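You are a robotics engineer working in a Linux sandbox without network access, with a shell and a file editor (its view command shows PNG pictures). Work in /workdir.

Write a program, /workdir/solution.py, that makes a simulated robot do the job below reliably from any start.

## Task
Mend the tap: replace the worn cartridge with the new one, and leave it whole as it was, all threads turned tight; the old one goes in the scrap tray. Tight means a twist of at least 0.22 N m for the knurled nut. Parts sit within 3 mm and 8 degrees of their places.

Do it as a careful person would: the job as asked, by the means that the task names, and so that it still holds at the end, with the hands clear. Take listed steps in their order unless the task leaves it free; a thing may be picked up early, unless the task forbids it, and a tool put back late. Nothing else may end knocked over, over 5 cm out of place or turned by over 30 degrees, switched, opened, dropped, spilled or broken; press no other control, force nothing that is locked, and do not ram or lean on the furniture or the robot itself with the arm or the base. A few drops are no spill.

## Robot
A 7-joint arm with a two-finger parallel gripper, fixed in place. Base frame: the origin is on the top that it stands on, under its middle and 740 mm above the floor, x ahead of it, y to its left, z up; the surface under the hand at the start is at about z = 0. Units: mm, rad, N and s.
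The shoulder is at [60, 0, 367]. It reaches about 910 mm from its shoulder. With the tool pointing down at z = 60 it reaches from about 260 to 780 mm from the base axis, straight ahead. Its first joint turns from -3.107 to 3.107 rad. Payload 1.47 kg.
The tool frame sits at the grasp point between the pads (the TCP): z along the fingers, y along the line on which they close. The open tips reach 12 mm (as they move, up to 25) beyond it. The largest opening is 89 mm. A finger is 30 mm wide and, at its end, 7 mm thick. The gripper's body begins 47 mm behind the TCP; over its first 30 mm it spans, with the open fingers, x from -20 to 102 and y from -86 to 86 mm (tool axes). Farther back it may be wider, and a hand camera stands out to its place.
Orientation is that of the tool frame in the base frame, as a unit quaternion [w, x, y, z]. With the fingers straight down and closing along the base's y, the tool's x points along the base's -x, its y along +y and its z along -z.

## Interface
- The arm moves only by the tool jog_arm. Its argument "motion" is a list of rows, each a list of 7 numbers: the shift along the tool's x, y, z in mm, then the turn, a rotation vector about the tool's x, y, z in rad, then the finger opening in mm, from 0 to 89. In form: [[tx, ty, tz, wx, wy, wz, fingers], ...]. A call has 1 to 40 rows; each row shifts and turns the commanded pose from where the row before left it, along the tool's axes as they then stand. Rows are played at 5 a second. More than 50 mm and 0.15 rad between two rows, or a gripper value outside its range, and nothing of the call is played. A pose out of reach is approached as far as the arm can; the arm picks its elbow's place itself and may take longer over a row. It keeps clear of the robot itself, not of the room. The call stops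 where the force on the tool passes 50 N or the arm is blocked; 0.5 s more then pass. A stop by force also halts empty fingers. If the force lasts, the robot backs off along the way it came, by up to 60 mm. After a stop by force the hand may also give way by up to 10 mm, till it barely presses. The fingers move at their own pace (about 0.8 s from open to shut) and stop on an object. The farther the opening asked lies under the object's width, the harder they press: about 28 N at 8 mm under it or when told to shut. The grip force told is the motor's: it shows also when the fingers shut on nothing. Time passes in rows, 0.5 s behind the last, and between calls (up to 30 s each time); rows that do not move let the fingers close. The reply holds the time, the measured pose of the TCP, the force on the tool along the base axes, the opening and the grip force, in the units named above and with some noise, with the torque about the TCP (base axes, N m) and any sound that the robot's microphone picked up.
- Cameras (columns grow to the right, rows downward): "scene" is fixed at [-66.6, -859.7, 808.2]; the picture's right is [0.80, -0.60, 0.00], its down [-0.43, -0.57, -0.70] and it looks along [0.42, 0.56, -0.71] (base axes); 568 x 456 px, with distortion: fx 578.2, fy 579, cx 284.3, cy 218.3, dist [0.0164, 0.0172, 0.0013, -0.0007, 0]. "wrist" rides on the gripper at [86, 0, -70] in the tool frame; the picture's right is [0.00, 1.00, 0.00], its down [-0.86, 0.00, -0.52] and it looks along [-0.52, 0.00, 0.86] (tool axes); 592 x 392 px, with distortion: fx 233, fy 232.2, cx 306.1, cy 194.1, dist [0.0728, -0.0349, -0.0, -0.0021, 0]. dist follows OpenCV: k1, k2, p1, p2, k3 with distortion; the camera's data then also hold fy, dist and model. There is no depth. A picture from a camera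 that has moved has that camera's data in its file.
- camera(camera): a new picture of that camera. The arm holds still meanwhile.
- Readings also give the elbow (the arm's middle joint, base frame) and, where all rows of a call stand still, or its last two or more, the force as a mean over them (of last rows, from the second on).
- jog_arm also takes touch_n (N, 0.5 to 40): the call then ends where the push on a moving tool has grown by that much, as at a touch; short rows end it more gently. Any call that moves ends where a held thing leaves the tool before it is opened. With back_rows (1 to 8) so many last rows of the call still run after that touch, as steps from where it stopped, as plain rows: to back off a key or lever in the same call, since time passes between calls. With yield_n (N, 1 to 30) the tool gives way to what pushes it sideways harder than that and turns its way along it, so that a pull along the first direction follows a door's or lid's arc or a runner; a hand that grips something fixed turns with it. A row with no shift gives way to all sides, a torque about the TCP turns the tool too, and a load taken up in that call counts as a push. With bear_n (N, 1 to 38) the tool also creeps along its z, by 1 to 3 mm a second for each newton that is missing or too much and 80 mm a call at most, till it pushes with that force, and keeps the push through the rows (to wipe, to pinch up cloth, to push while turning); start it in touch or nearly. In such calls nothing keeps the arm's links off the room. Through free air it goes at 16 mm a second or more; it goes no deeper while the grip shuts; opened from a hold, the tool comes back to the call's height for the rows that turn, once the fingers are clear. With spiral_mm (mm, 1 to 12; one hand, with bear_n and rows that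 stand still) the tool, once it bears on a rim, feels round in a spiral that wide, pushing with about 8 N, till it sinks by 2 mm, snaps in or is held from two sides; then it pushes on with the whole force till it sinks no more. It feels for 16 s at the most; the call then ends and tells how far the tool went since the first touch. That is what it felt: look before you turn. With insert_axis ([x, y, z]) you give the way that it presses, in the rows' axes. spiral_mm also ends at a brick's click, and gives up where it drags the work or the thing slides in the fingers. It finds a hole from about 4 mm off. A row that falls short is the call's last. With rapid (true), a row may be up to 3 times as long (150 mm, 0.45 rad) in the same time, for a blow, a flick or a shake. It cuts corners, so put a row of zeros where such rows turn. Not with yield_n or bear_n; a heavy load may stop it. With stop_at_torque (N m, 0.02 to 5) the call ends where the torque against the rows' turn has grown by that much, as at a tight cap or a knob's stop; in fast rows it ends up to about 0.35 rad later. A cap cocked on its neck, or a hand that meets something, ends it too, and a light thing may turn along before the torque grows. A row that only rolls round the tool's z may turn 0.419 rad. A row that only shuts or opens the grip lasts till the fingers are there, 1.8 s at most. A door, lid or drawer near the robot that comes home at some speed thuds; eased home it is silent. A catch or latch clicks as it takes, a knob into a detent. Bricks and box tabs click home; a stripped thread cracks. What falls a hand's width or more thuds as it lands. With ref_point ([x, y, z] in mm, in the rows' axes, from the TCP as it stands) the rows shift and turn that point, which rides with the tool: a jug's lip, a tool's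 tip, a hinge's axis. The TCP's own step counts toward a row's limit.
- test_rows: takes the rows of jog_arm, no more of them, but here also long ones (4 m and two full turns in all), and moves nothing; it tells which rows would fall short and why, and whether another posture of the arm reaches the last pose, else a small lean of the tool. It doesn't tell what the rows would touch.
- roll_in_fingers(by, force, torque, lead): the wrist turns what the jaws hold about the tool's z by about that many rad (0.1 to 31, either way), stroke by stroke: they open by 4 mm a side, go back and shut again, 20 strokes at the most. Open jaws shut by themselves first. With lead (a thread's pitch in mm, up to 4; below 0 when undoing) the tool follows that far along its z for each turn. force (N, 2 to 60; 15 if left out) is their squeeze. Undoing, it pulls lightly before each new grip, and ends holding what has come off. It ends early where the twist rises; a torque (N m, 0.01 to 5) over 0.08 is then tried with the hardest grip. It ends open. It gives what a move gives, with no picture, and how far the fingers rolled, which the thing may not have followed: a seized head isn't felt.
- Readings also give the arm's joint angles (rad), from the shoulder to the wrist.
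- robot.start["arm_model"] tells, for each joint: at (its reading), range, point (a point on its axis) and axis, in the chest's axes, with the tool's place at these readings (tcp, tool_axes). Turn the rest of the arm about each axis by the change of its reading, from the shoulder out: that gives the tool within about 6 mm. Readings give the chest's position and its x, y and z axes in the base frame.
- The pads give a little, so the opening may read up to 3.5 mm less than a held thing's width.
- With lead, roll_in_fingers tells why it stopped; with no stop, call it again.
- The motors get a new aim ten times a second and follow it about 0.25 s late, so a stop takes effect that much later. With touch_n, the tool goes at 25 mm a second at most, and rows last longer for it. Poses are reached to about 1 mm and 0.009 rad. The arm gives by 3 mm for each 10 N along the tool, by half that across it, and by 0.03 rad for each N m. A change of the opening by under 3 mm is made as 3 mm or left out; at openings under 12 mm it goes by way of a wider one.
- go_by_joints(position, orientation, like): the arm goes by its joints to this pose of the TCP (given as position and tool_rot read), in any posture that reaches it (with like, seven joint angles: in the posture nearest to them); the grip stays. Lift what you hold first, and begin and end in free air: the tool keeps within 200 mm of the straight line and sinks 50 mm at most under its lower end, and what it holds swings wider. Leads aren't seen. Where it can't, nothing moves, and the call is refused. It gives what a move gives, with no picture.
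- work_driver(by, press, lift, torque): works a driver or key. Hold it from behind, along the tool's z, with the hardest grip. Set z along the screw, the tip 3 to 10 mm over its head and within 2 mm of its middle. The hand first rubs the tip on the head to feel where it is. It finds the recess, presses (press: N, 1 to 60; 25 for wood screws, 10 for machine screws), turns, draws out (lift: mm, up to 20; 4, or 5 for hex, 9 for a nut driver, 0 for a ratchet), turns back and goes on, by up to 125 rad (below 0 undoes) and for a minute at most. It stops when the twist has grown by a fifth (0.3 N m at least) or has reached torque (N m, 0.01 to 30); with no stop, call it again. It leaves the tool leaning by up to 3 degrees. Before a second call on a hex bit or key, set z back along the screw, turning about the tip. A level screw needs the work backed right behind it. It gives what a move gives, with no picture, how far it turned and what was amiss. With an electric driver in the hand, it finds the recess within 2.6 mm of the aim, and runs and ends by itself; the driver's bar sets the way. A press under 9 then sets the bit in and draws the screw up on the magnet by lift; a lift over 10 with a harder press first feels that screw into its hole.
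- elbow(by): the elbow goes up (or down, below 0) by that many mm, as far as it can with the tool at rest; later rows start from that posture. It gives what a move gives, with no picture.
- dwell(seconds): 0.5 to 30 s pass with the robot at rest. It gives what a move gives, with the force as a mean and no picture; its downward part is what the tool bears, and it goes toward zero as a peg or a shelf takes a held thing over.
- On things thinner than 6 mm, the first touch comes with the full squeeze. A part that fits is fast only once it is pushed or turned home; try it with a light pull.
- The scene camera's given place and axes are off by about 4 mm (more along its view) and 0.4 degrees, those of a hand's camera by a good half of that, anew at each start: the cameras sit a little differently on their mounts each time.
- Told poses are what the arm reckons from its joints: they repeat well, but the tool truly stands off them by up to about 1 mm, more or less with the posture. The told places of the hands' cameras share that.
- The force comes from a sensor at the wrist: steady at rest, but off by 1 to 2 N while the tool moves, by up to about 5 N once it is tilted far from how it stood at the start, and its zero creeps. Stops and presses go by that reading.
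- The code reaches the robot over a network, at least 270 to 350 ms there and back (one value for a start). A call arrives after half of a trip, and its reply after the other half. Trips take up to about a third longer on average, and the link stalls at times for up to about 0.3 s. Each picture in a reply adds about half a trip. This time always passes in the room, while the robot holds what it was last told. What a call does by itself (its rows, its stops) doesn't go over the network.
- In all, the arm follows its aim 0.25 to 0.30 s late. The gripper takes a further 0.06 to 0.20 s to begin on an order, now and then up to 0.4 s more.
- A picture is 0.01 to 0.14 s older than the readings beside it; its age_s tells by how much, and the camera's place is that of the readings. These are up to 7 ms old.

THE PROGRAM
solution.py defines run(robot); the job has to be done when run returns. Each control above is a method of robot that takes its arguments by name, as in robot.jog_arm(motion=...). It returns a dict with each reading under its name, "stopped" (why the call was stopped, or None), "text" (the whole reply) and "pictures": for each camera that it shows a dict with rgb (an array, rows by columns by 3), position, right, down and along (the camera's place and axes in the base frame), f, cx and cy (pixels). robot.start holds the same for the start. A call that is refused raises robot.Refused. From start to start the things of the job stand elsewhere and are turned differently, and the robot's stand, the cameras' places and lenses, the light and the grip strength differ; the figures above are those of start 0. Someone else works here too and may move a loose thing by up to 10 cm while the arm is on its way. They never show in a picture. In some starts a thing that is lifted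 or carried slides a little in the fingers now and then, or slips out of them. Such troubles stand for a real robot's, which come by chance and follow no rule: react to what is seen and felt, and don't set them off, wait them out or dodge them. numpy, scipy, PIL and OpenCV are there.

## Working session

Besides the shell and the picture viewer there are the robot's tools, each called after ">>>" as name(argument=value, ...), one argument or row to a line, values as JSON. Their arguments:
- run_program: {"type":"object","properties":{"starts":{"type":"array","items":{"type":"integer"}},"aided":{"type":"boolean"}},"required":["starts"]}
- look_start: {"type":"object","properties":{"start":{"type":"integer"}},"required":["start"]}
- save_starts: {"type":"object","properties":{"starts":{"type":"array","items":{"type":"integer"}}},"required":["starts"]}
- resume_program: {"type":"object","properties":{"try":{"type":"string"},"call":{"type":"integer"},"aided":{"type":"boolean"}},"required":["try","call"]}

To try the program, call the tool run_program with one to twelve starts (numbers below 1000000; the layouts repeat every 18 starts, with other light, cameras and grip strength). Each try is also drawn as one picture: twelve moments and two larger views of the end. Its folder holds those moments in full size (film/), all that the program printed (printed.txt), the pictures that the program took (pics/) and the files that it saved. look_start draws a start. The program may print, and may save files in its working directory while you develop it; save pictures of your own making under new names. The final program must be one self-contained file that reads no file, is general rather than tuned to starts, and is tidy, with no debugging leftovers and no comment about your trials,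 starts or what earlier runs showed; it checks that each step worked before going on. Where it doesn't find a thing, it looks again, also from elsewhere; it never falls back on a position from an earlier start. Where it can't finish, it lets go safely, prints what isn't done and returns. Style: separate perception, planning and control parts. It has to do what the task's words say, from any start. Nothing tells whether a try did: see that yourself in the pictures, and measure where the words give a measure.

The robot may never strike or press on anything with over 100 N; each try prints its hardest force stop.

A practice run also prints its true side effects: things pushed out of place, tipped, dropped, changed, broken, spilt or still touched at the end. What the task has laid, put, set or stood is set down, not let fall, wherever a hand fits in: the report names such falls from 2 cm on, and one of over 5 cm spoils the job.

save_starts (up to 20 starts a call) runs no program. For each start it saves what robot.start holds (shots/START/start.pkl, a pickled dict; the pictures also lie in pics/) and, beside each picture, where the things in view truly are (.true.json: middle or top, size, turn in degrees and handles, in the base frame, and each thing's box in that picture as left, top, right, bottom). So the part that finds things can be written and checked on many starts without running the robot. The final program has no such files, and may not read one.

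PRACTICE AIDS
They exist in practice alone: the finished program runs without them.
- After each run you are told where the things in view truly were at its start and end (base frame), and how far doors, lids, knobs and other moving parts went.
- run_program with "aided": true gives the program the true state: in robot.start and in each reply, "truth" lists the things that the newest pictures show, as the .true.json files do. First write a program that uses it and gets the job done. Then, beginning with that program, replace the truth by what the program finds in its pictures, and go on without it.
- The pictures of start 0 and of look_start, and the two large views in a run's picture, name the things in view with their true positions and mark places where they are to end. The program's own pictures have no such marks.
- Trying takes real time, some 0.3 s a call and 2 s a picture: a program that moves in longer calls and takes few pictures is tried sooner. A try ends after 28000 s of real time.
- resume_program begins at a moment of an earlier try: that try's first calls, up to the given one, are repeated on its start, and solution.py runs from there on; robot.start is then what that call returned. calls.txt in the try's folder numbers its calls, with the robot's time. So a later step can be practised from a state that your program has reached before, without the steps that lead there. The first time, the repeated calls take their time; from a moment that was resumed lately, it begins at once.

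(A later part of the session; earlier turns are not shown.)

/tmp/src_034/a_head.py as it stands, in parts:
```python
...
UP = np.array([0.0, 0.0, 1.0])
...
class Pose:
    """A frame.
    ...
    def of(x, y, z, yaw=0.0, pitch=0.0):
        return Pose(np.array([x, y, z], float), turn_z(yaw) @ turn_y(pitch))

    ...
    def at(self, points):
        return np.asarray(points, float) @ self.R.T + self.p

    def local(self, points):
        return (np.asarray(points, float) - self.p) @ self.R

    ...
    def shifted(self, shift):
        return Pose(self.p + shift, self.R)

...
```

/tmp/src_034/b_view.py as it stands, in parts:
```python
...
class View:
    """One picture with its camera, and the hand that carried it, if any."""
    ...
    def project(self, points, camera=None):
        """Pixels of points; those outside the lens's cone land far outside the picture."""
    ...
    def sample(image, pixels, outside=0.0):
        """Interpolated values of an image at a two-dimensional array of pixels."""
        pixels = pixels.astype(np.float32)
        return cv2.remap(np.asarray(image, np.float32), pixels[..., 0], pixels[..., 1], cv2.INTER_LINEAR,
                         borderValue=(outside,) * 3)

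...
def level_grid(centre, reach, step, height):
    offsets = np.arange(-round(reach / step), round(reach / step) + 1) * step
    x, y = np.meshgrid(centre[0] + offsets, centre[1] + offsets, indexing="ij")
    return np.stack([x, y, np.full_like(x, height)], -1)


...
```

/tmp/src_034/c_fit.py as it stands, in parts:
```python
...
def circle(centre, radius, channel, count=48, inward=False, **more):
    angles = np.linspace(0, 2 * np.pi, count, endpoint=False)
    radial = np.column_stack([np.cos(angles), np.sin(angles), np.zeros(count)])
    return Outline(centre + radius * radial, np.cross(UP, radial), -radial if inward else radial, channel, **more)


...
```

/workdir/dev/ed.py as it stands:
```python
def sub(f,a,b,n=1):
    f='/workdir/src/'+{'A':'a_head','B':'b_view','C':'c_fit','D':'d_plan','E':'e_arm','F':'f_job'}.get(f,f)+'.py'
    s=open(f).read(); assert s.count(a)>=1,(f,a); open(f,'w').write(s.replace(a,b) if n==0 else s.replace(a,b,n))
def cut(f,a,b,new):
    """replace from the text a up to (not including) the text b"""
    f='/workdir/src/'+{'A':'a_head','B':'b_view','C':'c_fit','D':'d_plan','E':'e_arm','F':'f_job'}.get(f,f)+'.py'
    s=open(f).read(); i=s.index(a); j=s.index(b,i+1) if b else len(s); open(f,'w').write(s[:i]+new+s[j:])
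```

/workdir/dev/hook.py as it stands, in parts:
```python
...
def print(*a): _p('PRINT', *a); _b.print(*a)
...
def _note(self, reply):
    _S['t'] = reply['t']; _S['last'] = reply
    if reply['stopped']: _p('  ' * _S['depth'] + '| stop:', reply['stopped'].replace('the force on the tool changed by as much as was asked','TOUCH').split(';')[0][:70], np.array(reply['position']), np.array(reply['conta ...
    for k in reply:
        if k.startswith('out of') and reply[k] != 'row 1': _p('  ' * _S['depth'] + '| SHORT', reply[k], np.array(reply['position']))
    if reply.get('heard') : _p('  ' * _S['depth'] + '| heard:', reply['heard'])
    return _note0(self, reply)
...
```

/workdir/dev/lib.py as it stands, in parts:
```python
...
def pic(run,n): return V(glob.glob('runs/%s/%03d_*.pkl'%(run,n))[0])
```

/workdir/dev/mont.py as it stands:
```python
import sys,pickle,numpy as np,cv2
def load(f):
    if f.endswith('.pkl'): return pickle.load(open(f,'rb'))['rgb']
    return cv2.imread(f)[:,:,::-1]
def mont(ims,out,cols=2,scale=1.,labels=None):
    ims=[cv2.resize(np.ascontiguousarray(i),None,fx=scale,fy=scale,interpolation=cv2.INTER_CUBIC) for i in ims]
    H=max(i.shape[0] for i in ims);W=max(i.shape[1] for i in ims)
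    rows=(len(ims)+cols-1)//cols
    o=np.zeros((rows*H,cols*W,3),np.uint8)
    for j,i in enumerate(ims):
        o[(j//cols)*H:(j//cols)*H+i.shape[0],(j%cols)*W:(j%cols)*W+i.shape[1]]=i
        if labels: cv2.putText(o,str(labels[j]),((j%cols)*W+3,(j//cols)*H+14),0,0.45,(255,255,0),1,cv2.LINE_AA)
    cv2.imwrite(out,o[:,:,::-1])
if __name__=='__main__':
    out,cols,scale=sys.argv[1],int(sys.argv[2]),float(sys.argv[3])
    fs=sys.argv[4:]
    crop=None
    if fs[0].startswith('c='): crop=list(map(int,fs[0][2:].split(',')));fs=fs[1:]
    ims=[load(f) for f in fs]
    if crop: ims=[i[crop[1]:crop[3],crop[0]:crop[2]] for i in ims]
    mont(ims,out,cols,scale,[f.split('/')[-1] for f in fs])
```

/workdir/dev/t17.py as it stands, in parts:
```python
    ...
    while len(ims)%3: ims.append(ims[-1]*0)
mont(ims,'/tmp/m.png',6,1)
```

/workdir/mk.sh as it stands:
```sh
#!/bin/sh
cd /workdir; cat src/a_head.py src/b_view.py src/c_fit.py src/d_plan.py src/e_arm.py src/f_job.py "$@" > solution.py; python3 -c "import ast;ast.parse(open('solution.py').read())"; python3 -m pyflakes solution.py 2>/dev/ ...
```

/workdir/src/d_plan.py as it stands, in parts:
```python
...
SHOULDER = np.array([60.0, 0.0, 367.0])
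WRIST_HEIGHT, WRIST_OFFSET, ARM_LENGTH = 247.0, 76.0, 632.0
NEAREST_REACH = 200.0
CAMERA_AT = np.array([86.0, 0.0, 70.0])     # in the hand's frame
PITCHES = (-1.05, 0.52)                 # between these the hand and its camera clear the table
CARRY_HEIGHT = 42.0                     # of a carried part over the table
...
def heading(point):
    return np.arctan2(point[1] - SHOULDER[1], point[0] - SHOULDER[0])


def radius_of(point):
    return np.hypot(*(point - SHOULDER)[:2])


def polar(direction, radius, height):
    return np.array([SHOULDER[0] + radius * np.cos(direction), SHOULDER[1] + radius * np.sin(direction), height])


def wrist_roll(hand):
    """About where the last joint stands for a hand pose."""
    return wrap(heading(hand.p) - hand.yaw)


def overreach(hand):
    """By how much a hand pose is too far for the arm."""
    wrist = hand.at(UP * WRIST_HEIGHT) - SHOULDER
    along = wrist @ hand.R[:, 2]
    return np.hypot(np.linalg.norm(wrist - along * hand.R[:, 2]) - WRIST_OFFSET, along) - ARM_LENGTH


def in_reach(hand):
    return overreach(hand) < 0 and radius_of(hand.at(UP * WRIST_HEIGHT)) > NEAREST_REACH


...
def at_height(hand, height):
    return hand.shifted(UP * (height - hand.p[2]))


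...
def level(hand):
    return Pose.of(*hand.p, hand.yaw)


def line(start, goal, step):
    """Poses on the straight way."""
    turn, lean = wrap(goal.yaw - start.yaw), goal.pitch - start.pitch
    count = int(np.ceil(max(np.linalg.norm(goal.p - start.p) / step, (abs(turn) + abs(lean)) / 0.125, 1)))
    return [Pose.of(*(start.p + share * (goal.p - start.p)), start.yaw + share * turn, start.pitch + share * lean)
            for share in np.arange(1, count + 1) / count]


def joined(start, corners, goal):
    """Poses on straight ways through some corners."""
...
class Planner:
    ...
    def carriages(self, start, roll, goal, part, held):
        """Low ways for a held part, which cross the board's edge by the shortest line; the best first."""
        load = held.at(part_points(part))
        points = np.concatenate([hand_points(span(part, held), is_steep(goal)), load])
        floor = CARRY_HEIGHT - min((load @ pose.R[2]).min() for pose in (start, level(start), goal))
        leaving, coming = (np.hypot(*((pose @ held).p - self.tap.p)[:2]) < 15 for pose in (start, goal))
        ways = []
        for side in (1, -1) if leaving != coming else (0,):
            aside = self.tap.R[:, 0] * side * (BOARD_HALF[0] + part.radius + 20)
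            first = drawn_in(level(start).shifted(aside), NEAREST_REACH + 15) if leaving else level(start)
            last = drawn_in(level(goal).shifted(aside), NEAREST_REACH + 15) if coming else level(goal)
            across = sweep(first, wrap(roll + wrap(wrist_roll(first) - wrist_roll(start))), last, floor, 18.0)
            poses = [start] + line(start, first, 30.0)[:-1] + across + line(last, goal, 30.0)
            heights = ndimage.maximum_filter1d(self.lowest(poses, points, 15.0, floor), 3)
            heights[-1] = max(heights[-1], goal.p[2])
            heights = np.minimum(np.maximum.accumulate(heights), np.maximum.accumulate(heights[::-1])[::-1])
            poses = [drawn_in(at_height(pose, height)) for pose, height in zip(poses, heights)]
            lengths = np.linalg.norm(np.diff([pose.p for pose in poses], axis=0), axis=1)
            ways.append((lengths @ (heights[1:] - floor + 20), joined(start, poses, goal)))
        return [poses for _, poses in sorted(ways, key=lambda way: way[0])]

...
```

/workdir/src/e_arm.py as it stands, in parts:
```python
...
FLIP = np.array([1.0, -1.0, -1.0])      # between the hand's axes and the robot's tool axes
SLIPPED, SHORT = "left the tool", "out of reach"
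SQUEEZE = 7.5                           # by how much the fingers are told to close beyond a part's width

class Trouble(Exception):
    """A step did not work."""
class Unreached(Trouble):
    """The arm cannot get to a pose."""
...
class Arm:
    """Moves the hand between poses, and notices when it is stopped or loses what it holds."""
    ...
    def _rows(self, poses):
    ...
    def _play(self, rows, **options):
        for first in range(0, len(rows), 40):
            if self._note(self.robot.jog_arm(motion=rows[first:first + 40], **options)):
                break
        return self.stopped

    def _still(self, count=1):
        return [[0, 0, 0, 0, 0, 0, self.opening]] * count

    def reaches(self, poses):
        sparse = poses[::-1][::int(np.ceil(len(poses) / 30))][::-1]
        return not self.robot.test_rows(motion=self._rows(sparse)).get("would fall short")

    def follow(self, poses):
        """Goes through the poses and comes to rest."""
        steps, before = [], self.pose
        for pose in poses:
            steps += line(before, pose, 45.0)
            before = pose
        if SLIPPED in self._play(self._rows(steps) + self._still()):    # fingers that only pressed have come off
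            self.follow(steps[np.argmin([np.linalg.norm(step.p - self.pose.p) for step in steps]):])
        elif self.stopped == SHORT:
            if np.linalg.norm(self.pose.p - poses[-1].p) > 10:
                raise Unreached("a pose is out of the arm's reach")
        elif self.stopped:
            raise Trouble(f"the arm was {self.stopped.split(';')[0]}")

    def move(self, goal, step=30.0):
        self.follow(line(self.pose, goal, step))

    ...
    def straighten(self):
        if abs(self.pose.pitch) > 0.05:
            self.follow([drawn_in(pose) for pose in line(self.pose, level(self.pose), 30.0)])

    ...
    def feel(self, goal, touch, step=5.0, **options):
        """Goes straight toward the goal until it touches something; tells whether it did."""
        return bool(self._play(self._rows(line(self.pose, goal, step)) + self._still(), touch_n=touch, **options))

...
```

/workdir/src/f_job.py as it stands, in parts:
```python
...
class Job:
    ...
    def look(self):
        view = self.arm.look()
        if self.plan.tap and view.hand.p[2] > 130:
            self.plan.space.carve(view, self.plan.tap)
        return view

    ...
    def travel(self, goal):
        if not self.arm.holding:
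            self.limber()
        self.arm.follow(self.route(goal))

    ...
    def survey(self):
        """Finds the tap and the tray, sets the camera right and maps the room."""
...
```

```bash
cd /workdir && cat runs/037_start225/log.txt | cut -c1-200 | head -80; cat runs/037_start225/calls.txt | tr '\n' ';'; grep -l "robot's body" runs/*/log.txt
```

```text
run t=0
  survey t=0
    travel t=0 [340.  -2. 345.] y134 p-0 r-2.3
    travel t=12 [349.8 117.5 345. ] y60 p-0 r-0.7
    travel t=18 [ 309.7 -126.6  345. ] y-4 p-0 r-0.4
    travel t=22 [298. -16. 250.] y54 p-0 r-1.0
    travel t=26 [298. -16. 195.] y134 p-0 r-2.4
    spot t=32 new cartridge   420
      | #6 find new cartridge (420, 0.0) sup 0.83 [378.9 -92.2   0. ] err [-1.4  0.8  0. ] 165deg tilt 0
      | #6 find new cartridge (420, 0.0) sup 0.86 [378.1 -93.3   0. ] err [-1.7  2.1  0. ] 165deg tilt 0
      | #6 find new cartridge (420, 0.0) sup 0.72 [378.4 -90.5   0. ] err [ 0.1 -0.1  0. ] 165deg tilt 0
      | #6 find new cartridge (420, 0.0) sup 0.79 [378.4 -91.5   0.1] err [-0.6  0.6  0.1] 165deg tilt 0
      | #6 find new cartridge (420, 0.0) sup 0.18 [372.5 -96.6   0. ] err [-0.1  8.5  0. ] 165deg tilt 0
      | #6 find new cartridge (420, 4.0) sup 0.20 [364.9 -93.    4. ] err [ 7.7 11.4  4. ] 165deg tilt 0
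      | #6 find new cartridge (420, 21.4) sup 0.31 [344.4 -82.1  21.4] err [29.9 18.6 21.3] 165deg tilt 0
      -> True
  pull_off t=32 handle
    take_from_tap t=32 handle 
      reach_round t=32 handle 
        travel t=37 [300.4 -17.8 206.5] y-45 p-0 r0.7
      note_grip t=47 handle [300.4 -17.8 122. ] y135 p-0 r-2.4
        | heard: pop
        | #7 fit handle sup 0.64 moved [-0.3  0.  -0. ] tilt 0.0 err [-0.7  0.1  0. ] 1deg tilt 0
        | #7 fit handle sup 0.69 moved [ 0.1 -0.5  0.2] tilt 0.9 err [-0.   0.1  0.2] 1deg tilt 0
        held [ -0.3  -0.1 -29.1] y-180 p-0 r-0.0 gap 39.6
    lift_clear t=54
    park t=56
      choose t=56 
        -> [260.4 142.   29.2] y-45 p-0 r1.4
      travel t=56 [260.4 142.   71.2] y-45 p-0 r1.4
        | way 23,-8,156 46,-16,156 69,-24,132 73,-30,99 78,-36,66 89,-47,66 101,-57,66 113,-67,66 127,-76,48 141,-84,42 141,-84,42
        | stop: stopped in row 9: the arm was blocked (arm near the robot's body) [268.  111.4  93.4] [-0.1  0.  -0.7] 39.6
        RAISED Trouble the arm was stopped in row 9: the arm was blocked (arm near the robot's body)
      RAISED Trouble the arm was stopped in row 9: the arm was blocked (arm near the robot's body)
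    RAISED Trouble the arm was stopped in row 9: the arm was blocked (arm near the robot's body)
PRINT Mishap: the arm was stopped in row 9: the arm was blocked (arm near the robot's body).
  recover t=65 
    lift_clear t=65
    park t=70
      choose t=70 
        -> [260.4 142.   29.2] y-45 p-0 r1.4
      travel t=70 [260.4 142.   71.2] y-45 p-0 r1.4
        | way 115,-68,127 115,-68,98 115,-68,70 115,-68,42 128,-76,42 141,-84,42 141,-84,42
        | stop: stopped in row 4: the arm was blocked (arm near the robot's body) [267.4 110.6 102.3] [-0.1  0.1 -0.8] 39.6
        RAISED Trouble the arm was stopped in row 4: the arm was blocked (arm near the robot's body)
      RAISED Trouble the arm was stopped in row 4: the arm was blocked (arm near the robot's body)
    RAISED Trouble the arm was stopped in row 4: the arm was blocked (arm near the robot's body)
PRINT Mishap: the arm was stopped in row 4: the arm was blocked (arm near the robot's body).
  recover t=74 
    lift_clear t=74
    park t=78
      choose t=78 
        -> [260.4 142.   29.2] y-45 p-0 r1.4
      travel t=78 [260.4 142.   71.2] y-45 p-0 r1.4
        | way 115,-67,119 115,-67,83 115,-67,48 128,-76,48 141,-84,42 141,-84,42
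        | stop: stopped in row 3: the arm was blocked (arm near the robot's body) [267.4 110.1  99.1] [-0.2  0.1 -0.7] 39.6
        RAISED Trouble the arm was stopped in row 3: the arm was blocked (arm near the robot's body)
      RAISED Trouble the arm was stopped in row 3: the arm was blocked (arm near the robot's body)
    RAISED Trouble the arm was stopped in row 3: the arm was blocked (arm near the robot's body)
PRINT Mishap: the arm was stopped in row 3: the arm was blocked (arm near the robot's body).
  recover t=82 
    lift_clear t=82
    park t=87
      choose t=87 
        -> [260.4 142.   29.2] y-46 p-0 r1.4
      travel t=87 [260.4 142.   71.2] y-46 p-0 r1.4
        | way 114,-67,119 114,-67,83 114,-67,48 128,-76,48 141,-84,42 141,-84,42
        | stop: stopped in row 3: the arm was blocked (arm near the robot's body) [267.1 110.   99.1] [-0.3  0.1 -0.7] 39.6
        RAISED Trouble the arm was stopped in row 3: the arm was blocked (arm near the robot's body)
      RAISED Trouble the arm was stopped in row 3: the arm was blocked (arm near the robot's body)
    RAISED Trouble the arm was stopped in row 3: the arm was blocked (arm near the robot's body)
PRINT Mishap: the arm was stopped in row 3: the arm was blocked (arm near the robot's body).
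  recover t=92 
    lift_clear t=92
    park t=96
      choose t=96 
        -> [260.4 142.   29.2] y-46 p-0 r1.4
      travel t=96 [260.4 142.   71.2] y-46 p-0 r1.4
        | way 114,-67,119 114,-67,83 114,-67,48 127,-76,48 141,-84,42 141,-84,42
        | stop: stopped in row 3: the arm was blocked (arm near the robot's body) [267.7 109.6 100.5] [-0.2  0.1 -0.8] 39.6
1 0.2 s camera;2 9.7 s jog_arm;3 12.3 s jog_arm;4 12.9 s camera;5 14.6 s elbow;6 18.3 s jog_arm;7 18.6 s camera;8 22.0 s jog_arm;9 22.3 s camera;10 26.4 s jog_arm;11 26.7 s camera;12 32.3 s jog_arm;13 32.6 s camera;14 36.9 s jog_arm;15 43.7 s jog_arm;16 47.1 s jog_arm;17 49.1 s jog_arm;18 50.3 s jog_arm;19 50.6 s camera;20 54.3 s jog_arm;21 56.1 s jog_arm;22 59.8 s test_rows;23 60.2 s test_rows;24 62.0 s test_rows;25 64.8 s jog_arm;26 69.7 s jog_arm;27 71.9 s test_rows;28 73.8 s jog_arm;29 78.3 s jog_arm;30 80.5 s test_rows;31 82.5 s jog_arm;32 87.1 s jog_arm;33 89.5 s test_rows;34 91.5 s jog_arm;35 96.2 s jog_arm;36 98.5 s test_rows;37 100.4 s jog_arm;38 104.8 s jog_arm;39 106.9 s test_rows;40 108.8 s jog_arm;41 110.4 s jog_arm;42 111.8 s jog_arm;43 114.5 s jog_arm;44 116.0 s jog_arm;45 117.2 s jog_arm;runs/036_start207/log.txt
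runs/037_start225/log.txt
```

View /workdir/runs/037_start225/film.png

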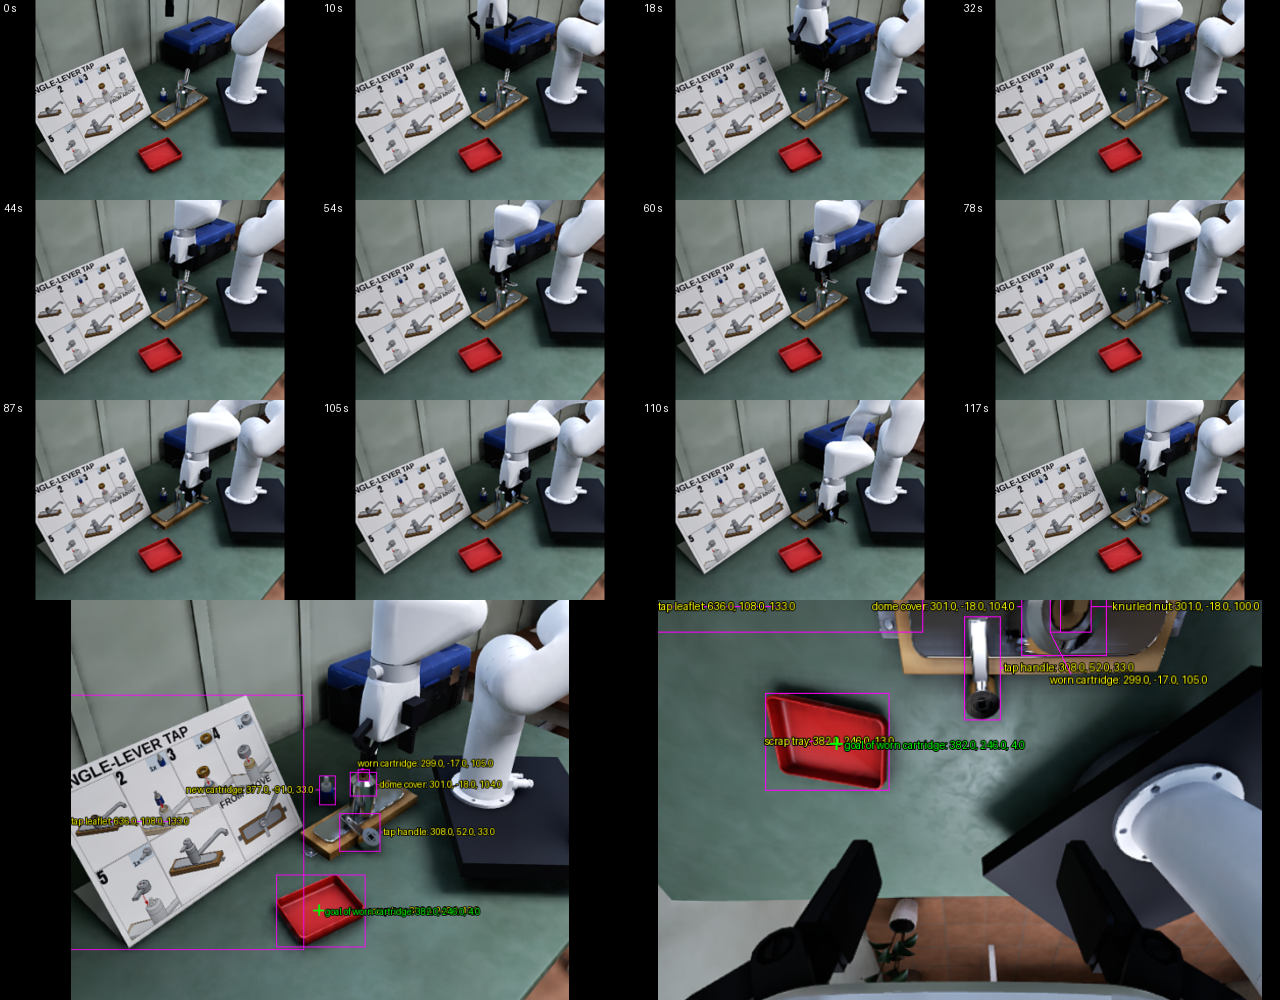

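```bash
cd /workdir && cat dev/lib.py; cat > dev/t19.py <<'EOF'
import sys, pickle, glob
sys.path.insert(0,'/workdir')
import numpy as np, cv2
exec(open('/workdir/src/a_head.py').read()+open('/workdir/src/b_view.py').read())
def load(f):
    d=pickle.load(open(f,'rb')); d['rgb']=cv2.imdecode(d['rgb'],1)
    return View(d,Pose(*d['camera']),Pose(*d['hand']))
tiles=[]
for run,n in [a.split(':') for a in sys.argv[1:]]:
    v=load(glob.glob(f'/workdir/runs/{run}/{int(n):03d}_*.pkl')[0])
    g=level_grid((100,0),350,1.6,0)
    im=np.ascontiguousarray(v.sample(v.rgb,v.project(g)).astype(np.uint8)[::-1,::-1])
    for k in range(-200,451,100):
        r=int((450-k)/1.6); cv2.line(im,(0,r),(im.shape[1],r),(255,255,0),1); cv2.putText(im,'x%d'%k,(0,r-2),0,0.4,(255,255,0))
    for k in range(-300,301,100):
        c=int((350-k)/1.6); cv2.line(im,(c,0),(c,im.shape[0]),(255,255,0),1); cv2.putText(im,'y%d'%k,(c,12),0,0.4,(255,255,0))
    tiles.append(im)
while len(tiles)%3: tiles.append(tiles[0]*0)
cv2.imwrite('/tmp/m.png',np.vstack([np.hstack(tiles[i:i+3]) for i in range(0,len(tiles),3)])[...,::-1])
EOF
python3 dev/t19.py 037_start225:1 037_start225:2 037_start225:3 036_start207:1 036_start207:3 037_start217:1
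```

```text
import pickle,json,time,sys,glob,re
sys.path.insert(0,'dev')
from mont import mont
exec(''.join(open(f).read() for f in sorted(glob.glob('src/[a-d]_*.py'))))
np.set_printoptions(precision=2,suppress=True,linewidth=200)
def L(f): return pickle.load(open(f,'rb'))
NOM=Pose(np.array([85.6,0.2,70.6]),Rotation.from_rotvec(np.radians([109.7,-109.7,-30.57])).as_matrix())
def V(f,mount=None):
    d=L(f)
    if d['rgb'].ndim<3: d['rgb']=cv2.imdecode(d['rgb'],1)
    hand=Pose(*d['hand']) if 'hand' in d else Pose(d['tcp'],d['R']*[1,-1,-1])
    cam=hand@mount if mount is not None else Pose(*d['camera']) if 'camera' in d else told_camera(d) if d['f']>400 else hand@NOM
    v=View(d,cam,hand); v.truth={t['name']:t for t in d.get('truth') or []}; v.d=d; v.f=f
    return v
def show(view,pose,outlines,size=70,scale=4,edges=None,centre=None):
    c=view.project(pose.at(np.mean(np.concatenate([o.points for o in outlines]),0)) if centre is None else centre).round().astype(int)
    M=np.array([[scale,0,-(c[0]-size)*scale],[0,scale,-(c[1]-size)*scale]],float)
    im=cv2.warpAffine(view.rgb.astype(np.uint8),M,(2*size*scale,2*size*scale),flags=cv2.INTER_CUBIC)
    for o in outlines:
        for p in view.project(pose.at(o.points)): cv2.circle(im,tuple(np.round((M@[*p,1])*16).astype(int)),16,(255,0,255),-1,cv2.LINE_AA,4)
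    if edges is not None:
        for p,w in zip(edges.pixels,edges.weights):
            if w>0: cv2.circle(im,tuple(np.round((M@[*p,1])*16).astype(int)),14,(0,255,255),-1,cv2.LINE_AA,4)
    return im
PARTS={'tap handle':HANDLE,'dome cover':DOME,'knurled nut':NUT,'worn cartridge':WORN,'new cartridge':NEW}
def true(v,part):
    t=v.truth.get([k for k in PARTS if PARTS[k] is part][0])
    if not t: return None
    c=np.array(t['centre'],float); y=np.radians(t['yaw']-90); f=np.array([np.cos(y),np.sin(y),0])
    c-=f*(27.5 if part is HANDLE else 1.5 if part in CARTRIDGES else 0); c[2]-=part.height/2
    return Pose.of(*c,y)
def pic(run,n): return V(glob.glob('runs/%s/%03d_*.pkl'%(run,n))[0])
```

View /tmp/m.png

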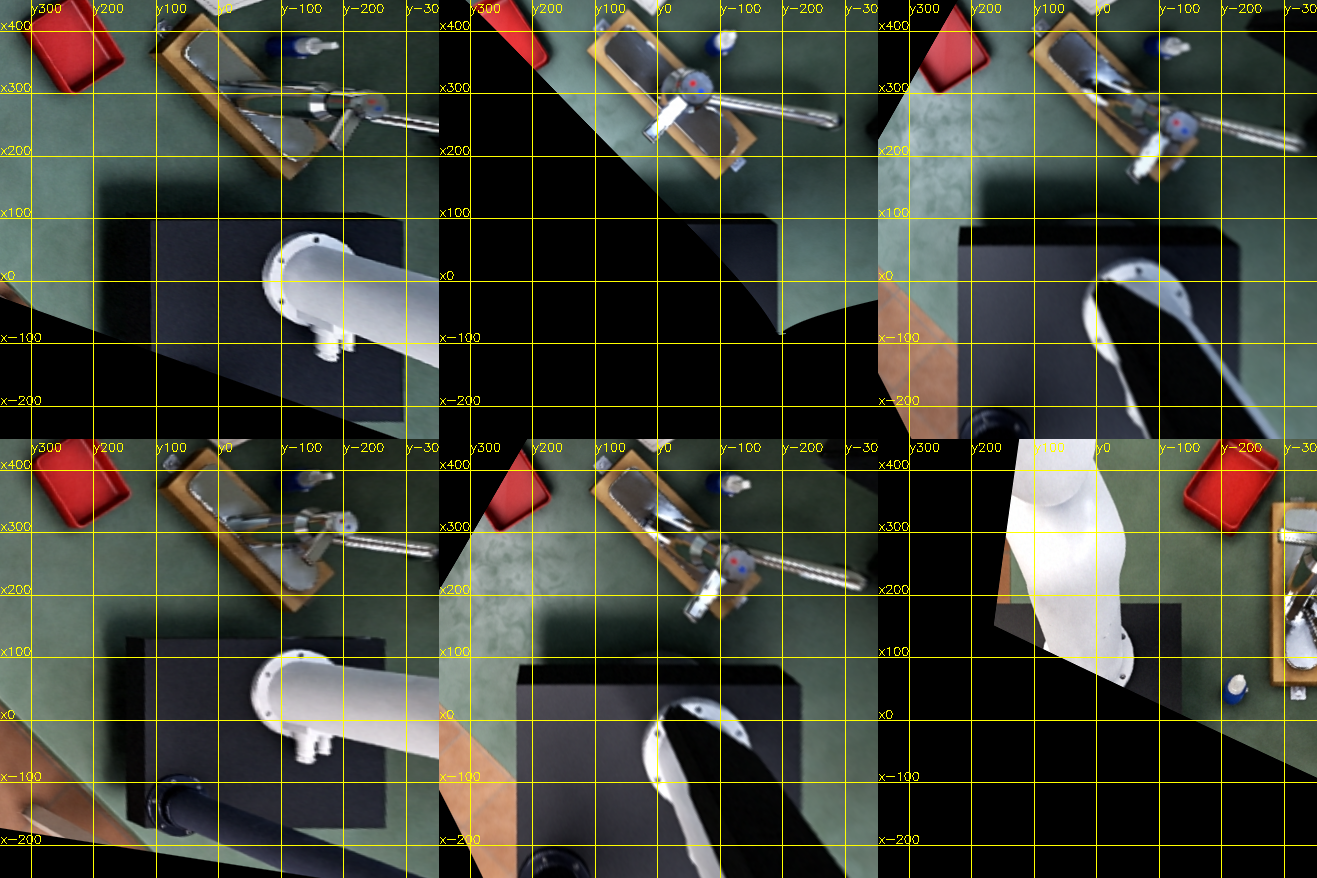

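```bash
cd /workdir && python3 - <<'EOF'
import pickle,glob,numpy as np
np.set_printoptions(precision=2,suppress=True,linewidth=200)
for s in sorted(int(p.split('/')[1]) for p in glob.glob('shots/*/start.pkl')):
    d=pickle.load(open(f'shots/{s}/start.pkl','rb'))
    m=d['arm_model']
    if s==0: print(m if len(str(m))<2500 else str(m)[:2500]); print(d.keys())
    J=m['joints'] if isinstance(m,dict) and 'joints' in m else None
    print(s,d['chest position'],np.array(d['chest axes']).ravel(), J and (J[0]['point'],J[1]['point']), d['position'])
EOF
```

```text
{'at': [-1.02102, -0.54, 0.09146, 2.44364, 0.04992, 1.23639, 2.18271], 'range': [[-3.05433, 3.05433], [-2.02458, 2.05949], [-3.05433, 3.05433], [-0.05236, 3.15905], [-3.05433, 3.05433], [-1.65806, 3.10669], [-3.05433, 3.05433]], 'point': [[60.0, 0.0, 0.0], [60.0, 0.0, 0.0], [-18.7, 128.4, 251.3], [8.8, 92.7, 278.2], [212.4, -190.7, 239.0], [212.4, -190.7, 239.0], [256.1, -252.9, 142.0]], 'axis': [[0.0, 0.0, 1.0], [0.8526, 0.5226, 0.0], [-0.2687, 0.4384, 0.8577], [0.8081, 0.5871, -0.0469], [0.5427, -0.7732, -0.3281], [0.8185, 0.5745, 0.0001], [0.0002, -0.0001, -1.0]], 'slides': [False, False, False, False, False, False, False], 'tcp': [256.1, -252.9, -7.8], 'tool_axes': [[-1.0, 0.0, -0.0002], [0.0, 1.0, -0.0001], [0.0002, -0.0001, -1.0]]}
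dict_keys(['stopped', 'text', 't', 'position', 'tool_rot', 'contact_force', 'ft_torque', 'finger_gap', 'gripper_force', 'joint angles', 'elbow', 'chest position', 'chest axes', 'pictures', 'arm_model'])
0 [-0.0, 0.1, 367.0] [ 1. -0.  0.  0.  1.  0.  0.  0.  1.] None [256.0, -253.0, 359.1]
1 [0.1, -0.0, 367.1] [ 1. -0.  0.  0.  1.  0.  0.  0.  1.] None [421.7, -191.5, 342.0]
2 [0.2, -0.1, 367.2] [ 1.  0.  0. -0.  1.  0.  0.  0.  1.] None [368.0, 133.7, 387.2]
3 [-0.2, -0.0, 367.1] [ 1. -0.  0.  0.  1.  0.  0.  0.  1.] None [410.0, 34.8, 363.7]
4 [0.0, -0.0, 367.0] [ 1.  0.  0. -0.  1.  0.  0.  0.  1.] None [406.8, -168.3, 423.6]
5 [0.0, 0.0, 366.8] [ 1. -0.  0.  0.  1.  0.  0.  0.  1.] None [-38.9, -505.7, 351.9]
6 [-0.1, 0.1, 367.1] [ 1. -0.  0.  0.  1.  0.  0.  0.  1.] None [361.0, 393.5, 389.0]
7 [0.2, 0.1, 367.0] [ 1.  0.  0. -0.  1.  0.  0.  0.  1.] None [343.4, -204.3, 414.2]
8 [0.0, -0.0, 367.0] [1. 0. 0. 0. 1. 0. 0. 0. 1.] None [473.3, 140.8, 356.2]
9 [-0.2, 0.0, 367.0] [ 1.  0.  0. -0.  1.  0.  0.  0.  1.] None [450.5, 279.4, 418.6]
10 [-0.2, 0.1, 366.9] [1. 0. 0. 0. 1. 0. 0. 0. 1.] None [413.6, 316.4, 318.6]
11 [-0.1, 0.0, 367.0] [ 1.  0.  0. -0.  1.  0.  0.  0.  1.] None [460.5, 73.0, 339.2]
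12 [0.1, 0.0, 366.9] [ 1. -0.  0.  0.  1.  0.  0.  0.  1.] None [415.8, -247.4, 394.2]
13 [-0.1, -0.0, 366.9] [ 1.  0.  0. -0.  1.  0.  0.  0.  1.] None [413.2, -209.0, 321.9]
14 [0.3, 0.1, 366.9] [ 1.  0.  0. -0.  1.  0.  0.  0.  1.] None [394.9, 359.7, 350.8]
15 [-0.0, 0.1, 367.0] [ 1. -0.  0.  0.  1.  0.  0.  0.  1.] None [215.4, 316.3, 356.2]
16 [0.0, -0.1, 366.9] [ 1.  0.  0. -0.  1.  0.  0.  0.  1.] None [388.9, 366.0, 371.4]
17 [-0.0, -0.0, 367.0] [1. 0. 0. 0. 1. 0. 0. 0. 1.] None [399.2, 72.1, 366.5]
```

```bash
cd /workdir && python3 - <<'EOF'
import pickle,glob,numpy as np
for s in range(18):
    d=pickle.load(open(f'shots/{s}/start.pkl','rb')); m=d['arm_model']
    print(s,m['point'][0],m['point'][1],m['axis'][0])
EOF
grep -n "SHOULDER" src/*.py
```

```text
0 [60.0, 0.0, 0.0] [60.0, 0.0, 0.0] [0.0, 0.0, 1.0]
1 [60.0, 0.0, 0.0] [60.0, 0.0, 0.0] [0.0, 0.0, 1.0]
2 [60.0, 0.0, 0.0] [60.0, 0.0, 0.0] [0.0, 0.0, 1.0]
3 [60.0, 0.0, 0.0] [60.0, 0.0, 0.0] [0.0, 0.0, 1.0]
4 [60.0, 0.0, 0.0] [60.0, 0.0, 0.0] [0.0, 0.0, 1.0]
5 [60.0, 0.0, 0.0] [60.0, 0.0, 0.0] [0.0, 0.0, 1.0]
6 [60.0, 0.0, 0.0] [60.0, 0.0, 0.0] [0.0, 0.0, 1.0]
7 [60.0, 0.0, 0.0] [60.0, 0.0, 0.0] [0.0, 0.0, 1.0]
8 [60.0, 0.0, 0.0] [60.0, 0.0, 0.0] [0.0, 0.0, 1.0]
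9 [60.0, 0.0, 0.0] [60.0, 0.0, 0.0] [0.0, 0.0, 1.0]
10 [60.0, 0.0, 0.0] [60.0, 0.0, 0.0] [0.0, 0.0, 1.0]
11 [60.0, 0.0, 0.0] [60.0, 0.0, 0.0] [0.0, 0.0, 1.0]
12 [60.0, 0.0, 0.0] [60.0, 0.0, 0.0] [0.0, 0.0, 1.0]
13 [60.0, 0.0, 0.0] [60.0, 0.0, 0.0] [0.0, 0.0, 1.0]
14 [60.0, 0.0, 0.0] [60.0, 0.0, 0.0] [0.0, 0.0, 1.0]
15 [60.0, 0.0, 0.0] [60.0, 0.0, 0.0] [0.0, 0.0, 1.0]
16 [60.0, 0.0, 0.0] [60.0, 0.0, 0.0] [0.0, 0.0, 1.0]
17 [60.0, 0.0, 0.0] [60.0, 0.0, 0.0] [0.0, 0.0, 1.0]
src/d_plan.py:7:SHOULDER = np.array([60.0, 0.0, 367.0])
src/d_plan.py:138:    return np.arctan2(point[1] - SHOULDER[1], point[0] - SHOULDER[0])
src/d_plan.py:142:    return np.hypot(*(point - SHOULDER)[:2])
src/d_plan.py:146:    return np.array([SHOULDER[0] + radius * np.cos(direction), SHOULDER[1] + radius * np.sin(direction), height])
src/d_plan.py:156:    wrist = hand.at(UP * WRIST_HEIGHT) - SHOULDER
src/d_plan.py:366:                 + 6 * np.clip(90 - room, 0, None) + 3 * np.clip(np.abs(np.hypot(*(spots - SHOULDER).T[:2]) - 460) - 170, 0, None))
src/e_arm.py:117:        if abs((self.elbow - SHOULDER) @ turn_z(heading(self.pose.p))[:, 1]) > 120:
```

```bash
cd /workdir && cat > /tmp/x.py <<'EOF'

def run(robot):
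    np.set_printoptions(precision=2, suppress=True, linewidth=200)
    robot.start['pictures'] = robot.camera(camera='wrist')['pictures']
    robot.start['stopped'] = None
    print(robot.start['text'])
    arm = Arm(robot); arm.opening = 32.5
    def show(t): print(t, arm.pose.p, 'r %.0f' % radius_of(arm.pose.p), np.array(arm.joints), arm.elbow, arm.stopped)
    show('start')
    p0 = arm.pose
    print(robot.test_rows(motion=arm._rows(line(arm.pose, at_height(arm.pose, 60), 10)))['text'])
    for k in range(3):
        arm._play(arm._rows(line(arm.pose, at_height(p0, 60), 10))); show('down slowly')
    arm._play(arm._rows(line(arm.pose, at_height(p0, 150), 20))); show('up')
    arm._note(robot.elbow(by=300)); show('elbow')
    arm._play(arm._rows(line(arm.pose, at_height(p0, 60), 10))); show('down')
    for r in (245, 255, 265):
        q = Pose.of(*polar(heading(p0.p), r, 150), p0.yaw)
        arm._play(arm._rows(line(arm.pose, at_height(arm.pose, 150), 20) + line(at_height(arm.pose, 150), q, 20) + line(q, at_height(q, 60), 20))); show('radius %d' % r)
EOF
./mk.sh /tmp/x.py
```

```text
(no output)
```

>>> resume_program(
  try="037_start225",
  call=25,
  aided=true,
)

```text
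start 225: the program ran to its end; ended at 86 s after 11 calls; force stops 0; side effects: fx handle is still touched; picture: runs/038_start225/film.png
truly, at the start (base frame, mm): new cartridge middle [377.0, -91.0, 33.0], turned -75.0 degrees; dome cover middle [301.0, -18.0, 104.0], turned -135.0 degrees; tap handle middle [281.0, 2.0, 138.0], turned -135.0 degrees; scrap top [382.0, 246.0, 4.0], turned -147.0 degrees
truly, at the end (base frame, mm): new cartridge middle [377.0, -91.0, 33.0], turned -75.0 degrees; tap handle middle [274.0, 144.0, 47.0], turned -135.0 degrees; scrap top [382.0, 246.0, 4.0], turned -147.0 degrees; scrap tray middle [382.0, 246.0, 13.0], turned -147.0 degrees; tap leaflet middle [636.0, 108.0, 133.0], turned -130.0 degrees
t: 64.8
position: [268.2, 111.5, 93.4]
tool_rot: [-0.001, 0.923, -0.385, 0.003]
contact_force: [-0.1, 0.0, -0.7]
ft_torque: [-0.01, -0.02, 0.01]
finger_gap: 39.6
gripper_force: 18.9
joint angles: [-0.098, -0.119, 0.733, 3.054, 0.412, 0.187, 1.018]
elbow: [68.0, 35.0, 663.0]
joints allow a turn about the tool's z of: [0.0, -4.538]
chest position: [0.2, 0.1, 367.0]
chest axes: [[1.0, 0.0, 0.0], [0.0, 1.0, 0.0], [0.0, 0.0, 1.0]]
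stops so far: 1
stopped in row 9: the arm was blocked (arm near the robot's body); the commanded pose is now the measured one
start [268.2 111.5  93.4] r 236 [-0.1  -0.12  0.73  3.05  0.41  0.19  1.02] [ 68.  35. 663.] 
every row is in reach
down slowly [268.  111.2  93.2] r 236 [-0.1  -0.12  0.73  3.05  0.41  0.19  1.02] [ 68.  35. 663.] stopped in row 1: the arm was blocked (arm near the robot's body); the commanded pose is now the measured one
down slowly [268.2 111.1  92.8] r 236 [-0.1  -0.11  0.74  3.05  0.4   0.18  1.02] [ 69.   33.9 662.9] stopped in row 2: the arm was blocked (arm near the robot's body); the commanded pose is now the measured one
down slowly [268.5 110.8  59.8] r 236 [ 0.03  0.17  0.18  2.95 -1.01  0.04  2.02] [159.9  12.9 647. ] 
up [267.3 112.4 150.2] r 236 [ 0.25 -0.47  0.35  3.06  0.29  0.55  1.1 ] [-28.9  -3.9 651.2] 
elbow [267.5 112.3 150. ] r 236 [ 0.25 -0.46  0.35  3.06  0.29  0.54  1.11] [-28.9  -3.9 651.2] out of reach
down [269.  110.8  60.1] r 237 [ 0.23  0.15  0.03  2.98 -0.8   0.01  1.85] [152.8  23.  649.1] 
radius 245 [276.1 116.6  60. ] r 246 [ 0.31  0.15  0.01  2.98 -0.59  0.    1.7 ] [151.8  30.1 648. ] 
radius 255 [285.  120.3  60.1] r 255 [ 0.15  0.17  0.15  2.94 -0.66  0.04  1.75] [159.1  22.9 646.9] 
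radius 265 [292.7 125.2  59.7] r 264 [-0.07  0.21  0.34  2.88 -0.83  0.1   1.88] [171.   10.  643.1]
```

```bash
cd /workdir && python3 - <<'EOF'
exec(open('/workdir/dev/ed.py').read())
sub('E','''SLIPPED, SHORT = "left the tool", "out of reach"
''','''SLIPPED, SHORT, BALKED = "left the tool", "out of reach", "near the robot's body"
''')
cut('E','''    def follow(self, poses):''','''    def move(''','''    def _go(self, poses, step, **options):
        """Plays the way through the poses. It goes on where empty fingers come off a thing or the arm only balks."""
        for _ in range(8):
            poses = [pose for start, goal in zip([self.pose] + poses, poses) for pose in line(start, goal, step)]
            stop = self._play(self._rows(poses) + self._still(), **options)
            if SLIPPED not in stop and BALKED not in stop:
                break
            poses, step = poses[np.argmin([np.linalg.norm(pose.p - self.pose.p) for pose in poses]):], min(step, 12.0)
        return stop

    def follow(self, poses):
        """Goes through the poses and comes to rest."""
        stop = self._go(poses, 45.0)
        if stop and stop != SHORT:
            raise Trouble(f"the arm was {stop.split(';')[0]}")
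        if stop and np.linalg.norm(self.pose.p - poses[-1].p) > 10:
            raise Unreached("a pose is out of the arm's reach")

''')
sub('E','''        return bool(self._play(self._rows(line(self.pose, goal, step)) + self._still(), touch_n=touch, **options))''',
'''        return bool(self._go([goal], step, touch_n=touch, **options))''')
sub('D','''NEAREST_REACH = 200.0
''','''NEAREST_REACH = 200.0
EASY_REACH = (290.0, 630.0)             # between these distances from its axis the arm moves freely
''')
sub('D','''def in_reach(hand):''','''def strain(points):
    """By how much points are nearer to the arm's axis, or farther from it, than suits the arm."""
    radius = np.linalg.norm((points - SHOULDER)[..., :2], axis=-1)
    return np.maximum(2 * (EASY_REACH[0] - radius), radius - EASY_REACH[1]).clip(0)


def in_reach(hand):''')
sub('D','''                 + 6 * np.clip(90 - room, 0, None) + 3 * np.clip(np.abs(np.hypot(*(spots - SHOULDER).T[:2]) - 460) - 170, 0, None))
        worth += 1000 * (room < 60)
''','''                 + 6 * np.clip(90 - room, 0, None) + 1000 * (room < 60) + 3 * strain(spots))
''')
sub('D','''            lengths = np.linalg.norm(np.diff([pose.p for pose in poses], axis=0), axis=1)
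            ways.append((lengths @ (heights[1:] - floor + 20), joined(start, poses, goal)))
''','''            track = np.array([pose.p for pose in poses])
            lengths = np.linalg.norm(np.diff(track, axis=0), axis=1)
            ways.append((lengths @ (heights - floor + 20 + strain(track) / 2)[1:], joined(start, poses, goal)))
''')
EOF
./mk.sh dev/hook.py; ls runs/034_start214 | grep -i "inspect\|listcomp" | head -40; grep -n "body" runs/034_start214/log.txt | cut -c1-200; cat dev/v.py
```

```text
021_inspect.pkl
022_inspect.pkl
023_inspect.pkl
055_inspect.pkl
056_inspect.pkl
057_inspect.pkl
058_inspect.pkl
059_inspect.pkl
060_inspect.pkl
061_inspect.pkl
062_inspect.pkl
063_inspect.pkl
065_inspect.pkl
066_inspect.pkl
067_inspect.pkl
069_inspect.pkl
070_inspect.pkl
071_inspect.pkl
073_inspect.pkl
074_inspect.pkl
075_inspect.pkl
077_inspect.pkl
078_inspect.pkl
079_inspect.pkl
122:        | #21 body worn cartridge [629.  211.1   0. ] sup 0.71 tilt 0 TRUE (0, array([-0. ,  2.2, -0.3]))
259:        | #55 body handle [381.1  95.6   0. ] sup 0.20 tilt 29 TRUE (177, array([  8.7, -11.2,  12.7]))
264:        | #58 body handle [ 361.1 -244.4    0. ] sup 0.12 tilt 110 TRUE (177, array([  46. , -313.5,   77.3]))
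269:        | #61 body handle [397.7 -49.5   0. ] sup 0.41 tilt 55 TRUE (177, array([  80.1, -165.3,   47.4]))
277:        | #65 body handle [321.1 139.6   0. ] sup 0.72 tilt 178 TRUE (177, array([-15.8,  21.6,  -1.7]))
300:        | #69 body handle [322.9 120.1   0. ] sup 0.75 tilt 178 TRUE (177, array([-15.3,  21.9,  -1.5]))
323:        | #73 body handle [323.5 120.3   0. ] sup 0.76 tilt 178 TRUE (177, array([-15.5,  21.8,  -1.7]))
346:        | #77 body handle [323.4 120.3   0. ] sup 0.76 tilt 178 TRUE (177, array([-15.6,  21.8,  -1.8]))
exec(open('dev/lib.py').read())
run=sys.argv[1]
ims=[pic(run,int(n)).rgb.astype(np.uint8) for n in sys.argv[2:]]
mont(ims,'/tmp/m.png',2,1,sys.argv[2:])
```

```bash
cd /workdir && cat > /tmp/x.py <<'EOF'

def run(robot):
    job = Job(robot); job.survey(); tap = job.plan.tap; arm = job.arm
    for side in (1, -1):
        hand = tap @ Pose.of(25, side * 50, 190, side * np.pi / 2, 1.03)
        if not in_reach(hand) or abs(wrist_roll(hand)) > 2.6: print('no', side); continue
        job.travel(at_height(level(hand), 260)); arm.move(at_height(hand, 260)); arm.move(hand); job.look()
        arm.move(at_height(hand, 165)); job.look()
        arm.move(at_height(hand, 260)); arm.straighten()
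        break
EOF
./mk.sh dev/hook.py /tmp/x.py
```

```text
(no output)
```

>>> run_program(
  starts=[8],
  aided=true,
)

```text
start 8: the program ran to its end; ended at 31 s after 13 calls; force stops 0; side effects: none; picture: runs/039_start8/film.png
truly, at the start (base frame, mm): new cartridge middle [706.0, 92.0, 33.0], turned -73.0 degrees; dome cover middle [550.0, 275.0, 104.0], turned 0.0 degrees; tap handle middle [550.0, 248.0, 138.0], turned 0.0 degrees; scrap top [297.0, 328.0, 4.0], turned 9.0 degrees; scrap tray middle [297.0, 328.0, 13.0], turned 9.0 degrees
truly, at the end (base frame, mm): new cartridge middle [706.0, 92.0, 33.0], turned -73.0 degrees; dome cover middle [550.0, 275.0, 104.0], turned 0.0 degrees; tap handle middle [550.0, 248.0, 138.0], turned 0.0 degrees; scrap top [297.0, 328.0, 4.0], turned 9.0 degrees; tap leaflet middle [404.0, 532.0, 133.0], turned 2.0 degrees; scrap tray middle [297.0, 328.0, 13.0], turned 9.0 degrees
no 1
no -1
```

```bash
cd /workdir && cat > /tmp/x.py <<'EOF'

def run(robot):
    job = Job(robot); job.survey(); tap = job.plan.tap; arm = job.arm
    for side in (-1, 1):
        hand = tap @ Pose.of(25, side * 50, 190, side * np.pi / 2, 1.03)
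        print(side, overreach(hand), wrist_roll(hand))
        job.travel(at_height(level(hand), 280))
        if not arm.reaches([at_height(hand, 280), hand]): print('no', side); continue
        arm.move(at_height(hand, 280)); arm.move(hand); job.look()
        arm.move(at_height(hand, 178)); job.look()
        arm.move(at_height(hand, 280)); arm.straighten()
        break
EOF
./mk.sh dev/hook.py /tmp/x.py
```

```text
(no output)
```

>>> run_program(
  starts=[6],
  aided=true,
)

```text
start 6: the program ran to its end; ended at 42 s after 20 calls; force stops 0; side effects: none; picture: runs/040_start6/film.png
truly, at the start (base frame, mm): new cartridge middle [405.0, -6.0, 33.0], turned -123.0 degrees; dome cover middle [325.0, 200.0, 104.0], turned -90.0 degrees; tap handle middle [298.0, 200.0, 138.0], turned -90.0 degrees; scrap top [290.0, 452.0, 4.0], turned -51.0 degrees; tap leaflet middle [486.0, 315.0, 133.0], turned -89.0 degrees; scrap tray middle [290.0, 452.0, 13.0], turned -51.0 degrees
truly, at the end (base frame, mm): new cartridge middle [405.0, -6.0, 33.0], turned -123.0 degrees; dome cover middle [325.0, 200.0, 104.0], turned -90.0 degrees; tap handle middle [298.0, 200.0, 138.0], turned -90.0 degrees; scrap top [290.0, 452.0, 4.0], turned -51.0 degrees; tap leaflet middle [486.0, 315.0, 133.0], turned -89.0 degrees; scrap tray middle [290.0, 452.0, 13.0], turned -51.0 degrees
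-1 -159.27673320370536 -0.7619701131141601
```

```bash
cd /workdir && cat > /tmp/t.py <<'EOF'
exec(open('dev/lib.py').read())
ims=[]
for n in (7,8):
    v=pic('040_start6',n); tap=Pose(*v.d['tap']); h=tap.shifted(UP*122)
    print(h.local(v.camera.p))
    for y in (8.5,):
        xs,zs=np.meshgrid(np.arange(-30,90,0.125),np.arange(45,-8,-0.125))
        g=np.stack([xs,np.full_like(xs,np.sign(h.local(v.camera.p)[1])*y),zs],-1)
        im=np.ascontiguousarray(cv2.remap(v.rgb,*v.project(h.at(g)).astype(np.float32).transpose(2,0,1),cv2.INTER_CUBIC).clip(0,255).astype(np.uint8))
        for x in range(-20,90,10): cv2.line(im,(int((x+30)*8),0),(int((x+30)*8),12),(255,255,0)); cv2.putText(im,str(x),(int((x+30)*8),24),0,0.45,(255,255,0))
        for z in range(0,45,5):
            for x in range(-20,90,10): cv2.circle(im,(int((x+30)*8),int((45-z)*8)),1,(255,0,255),-1)
            cv2.putText(im,str(z),(0,int((45-z)*8)),0,0.45,(255,255,0))
        ims.append(im)
cv2.imwrite('/tmp/m.png',np.vstack(ims)[...,::-1])
EOF
python3 /tmp/t.py
```

```text
[  23.47 -155.71   28.29]
[  22.87 -156.21   16.59]
```

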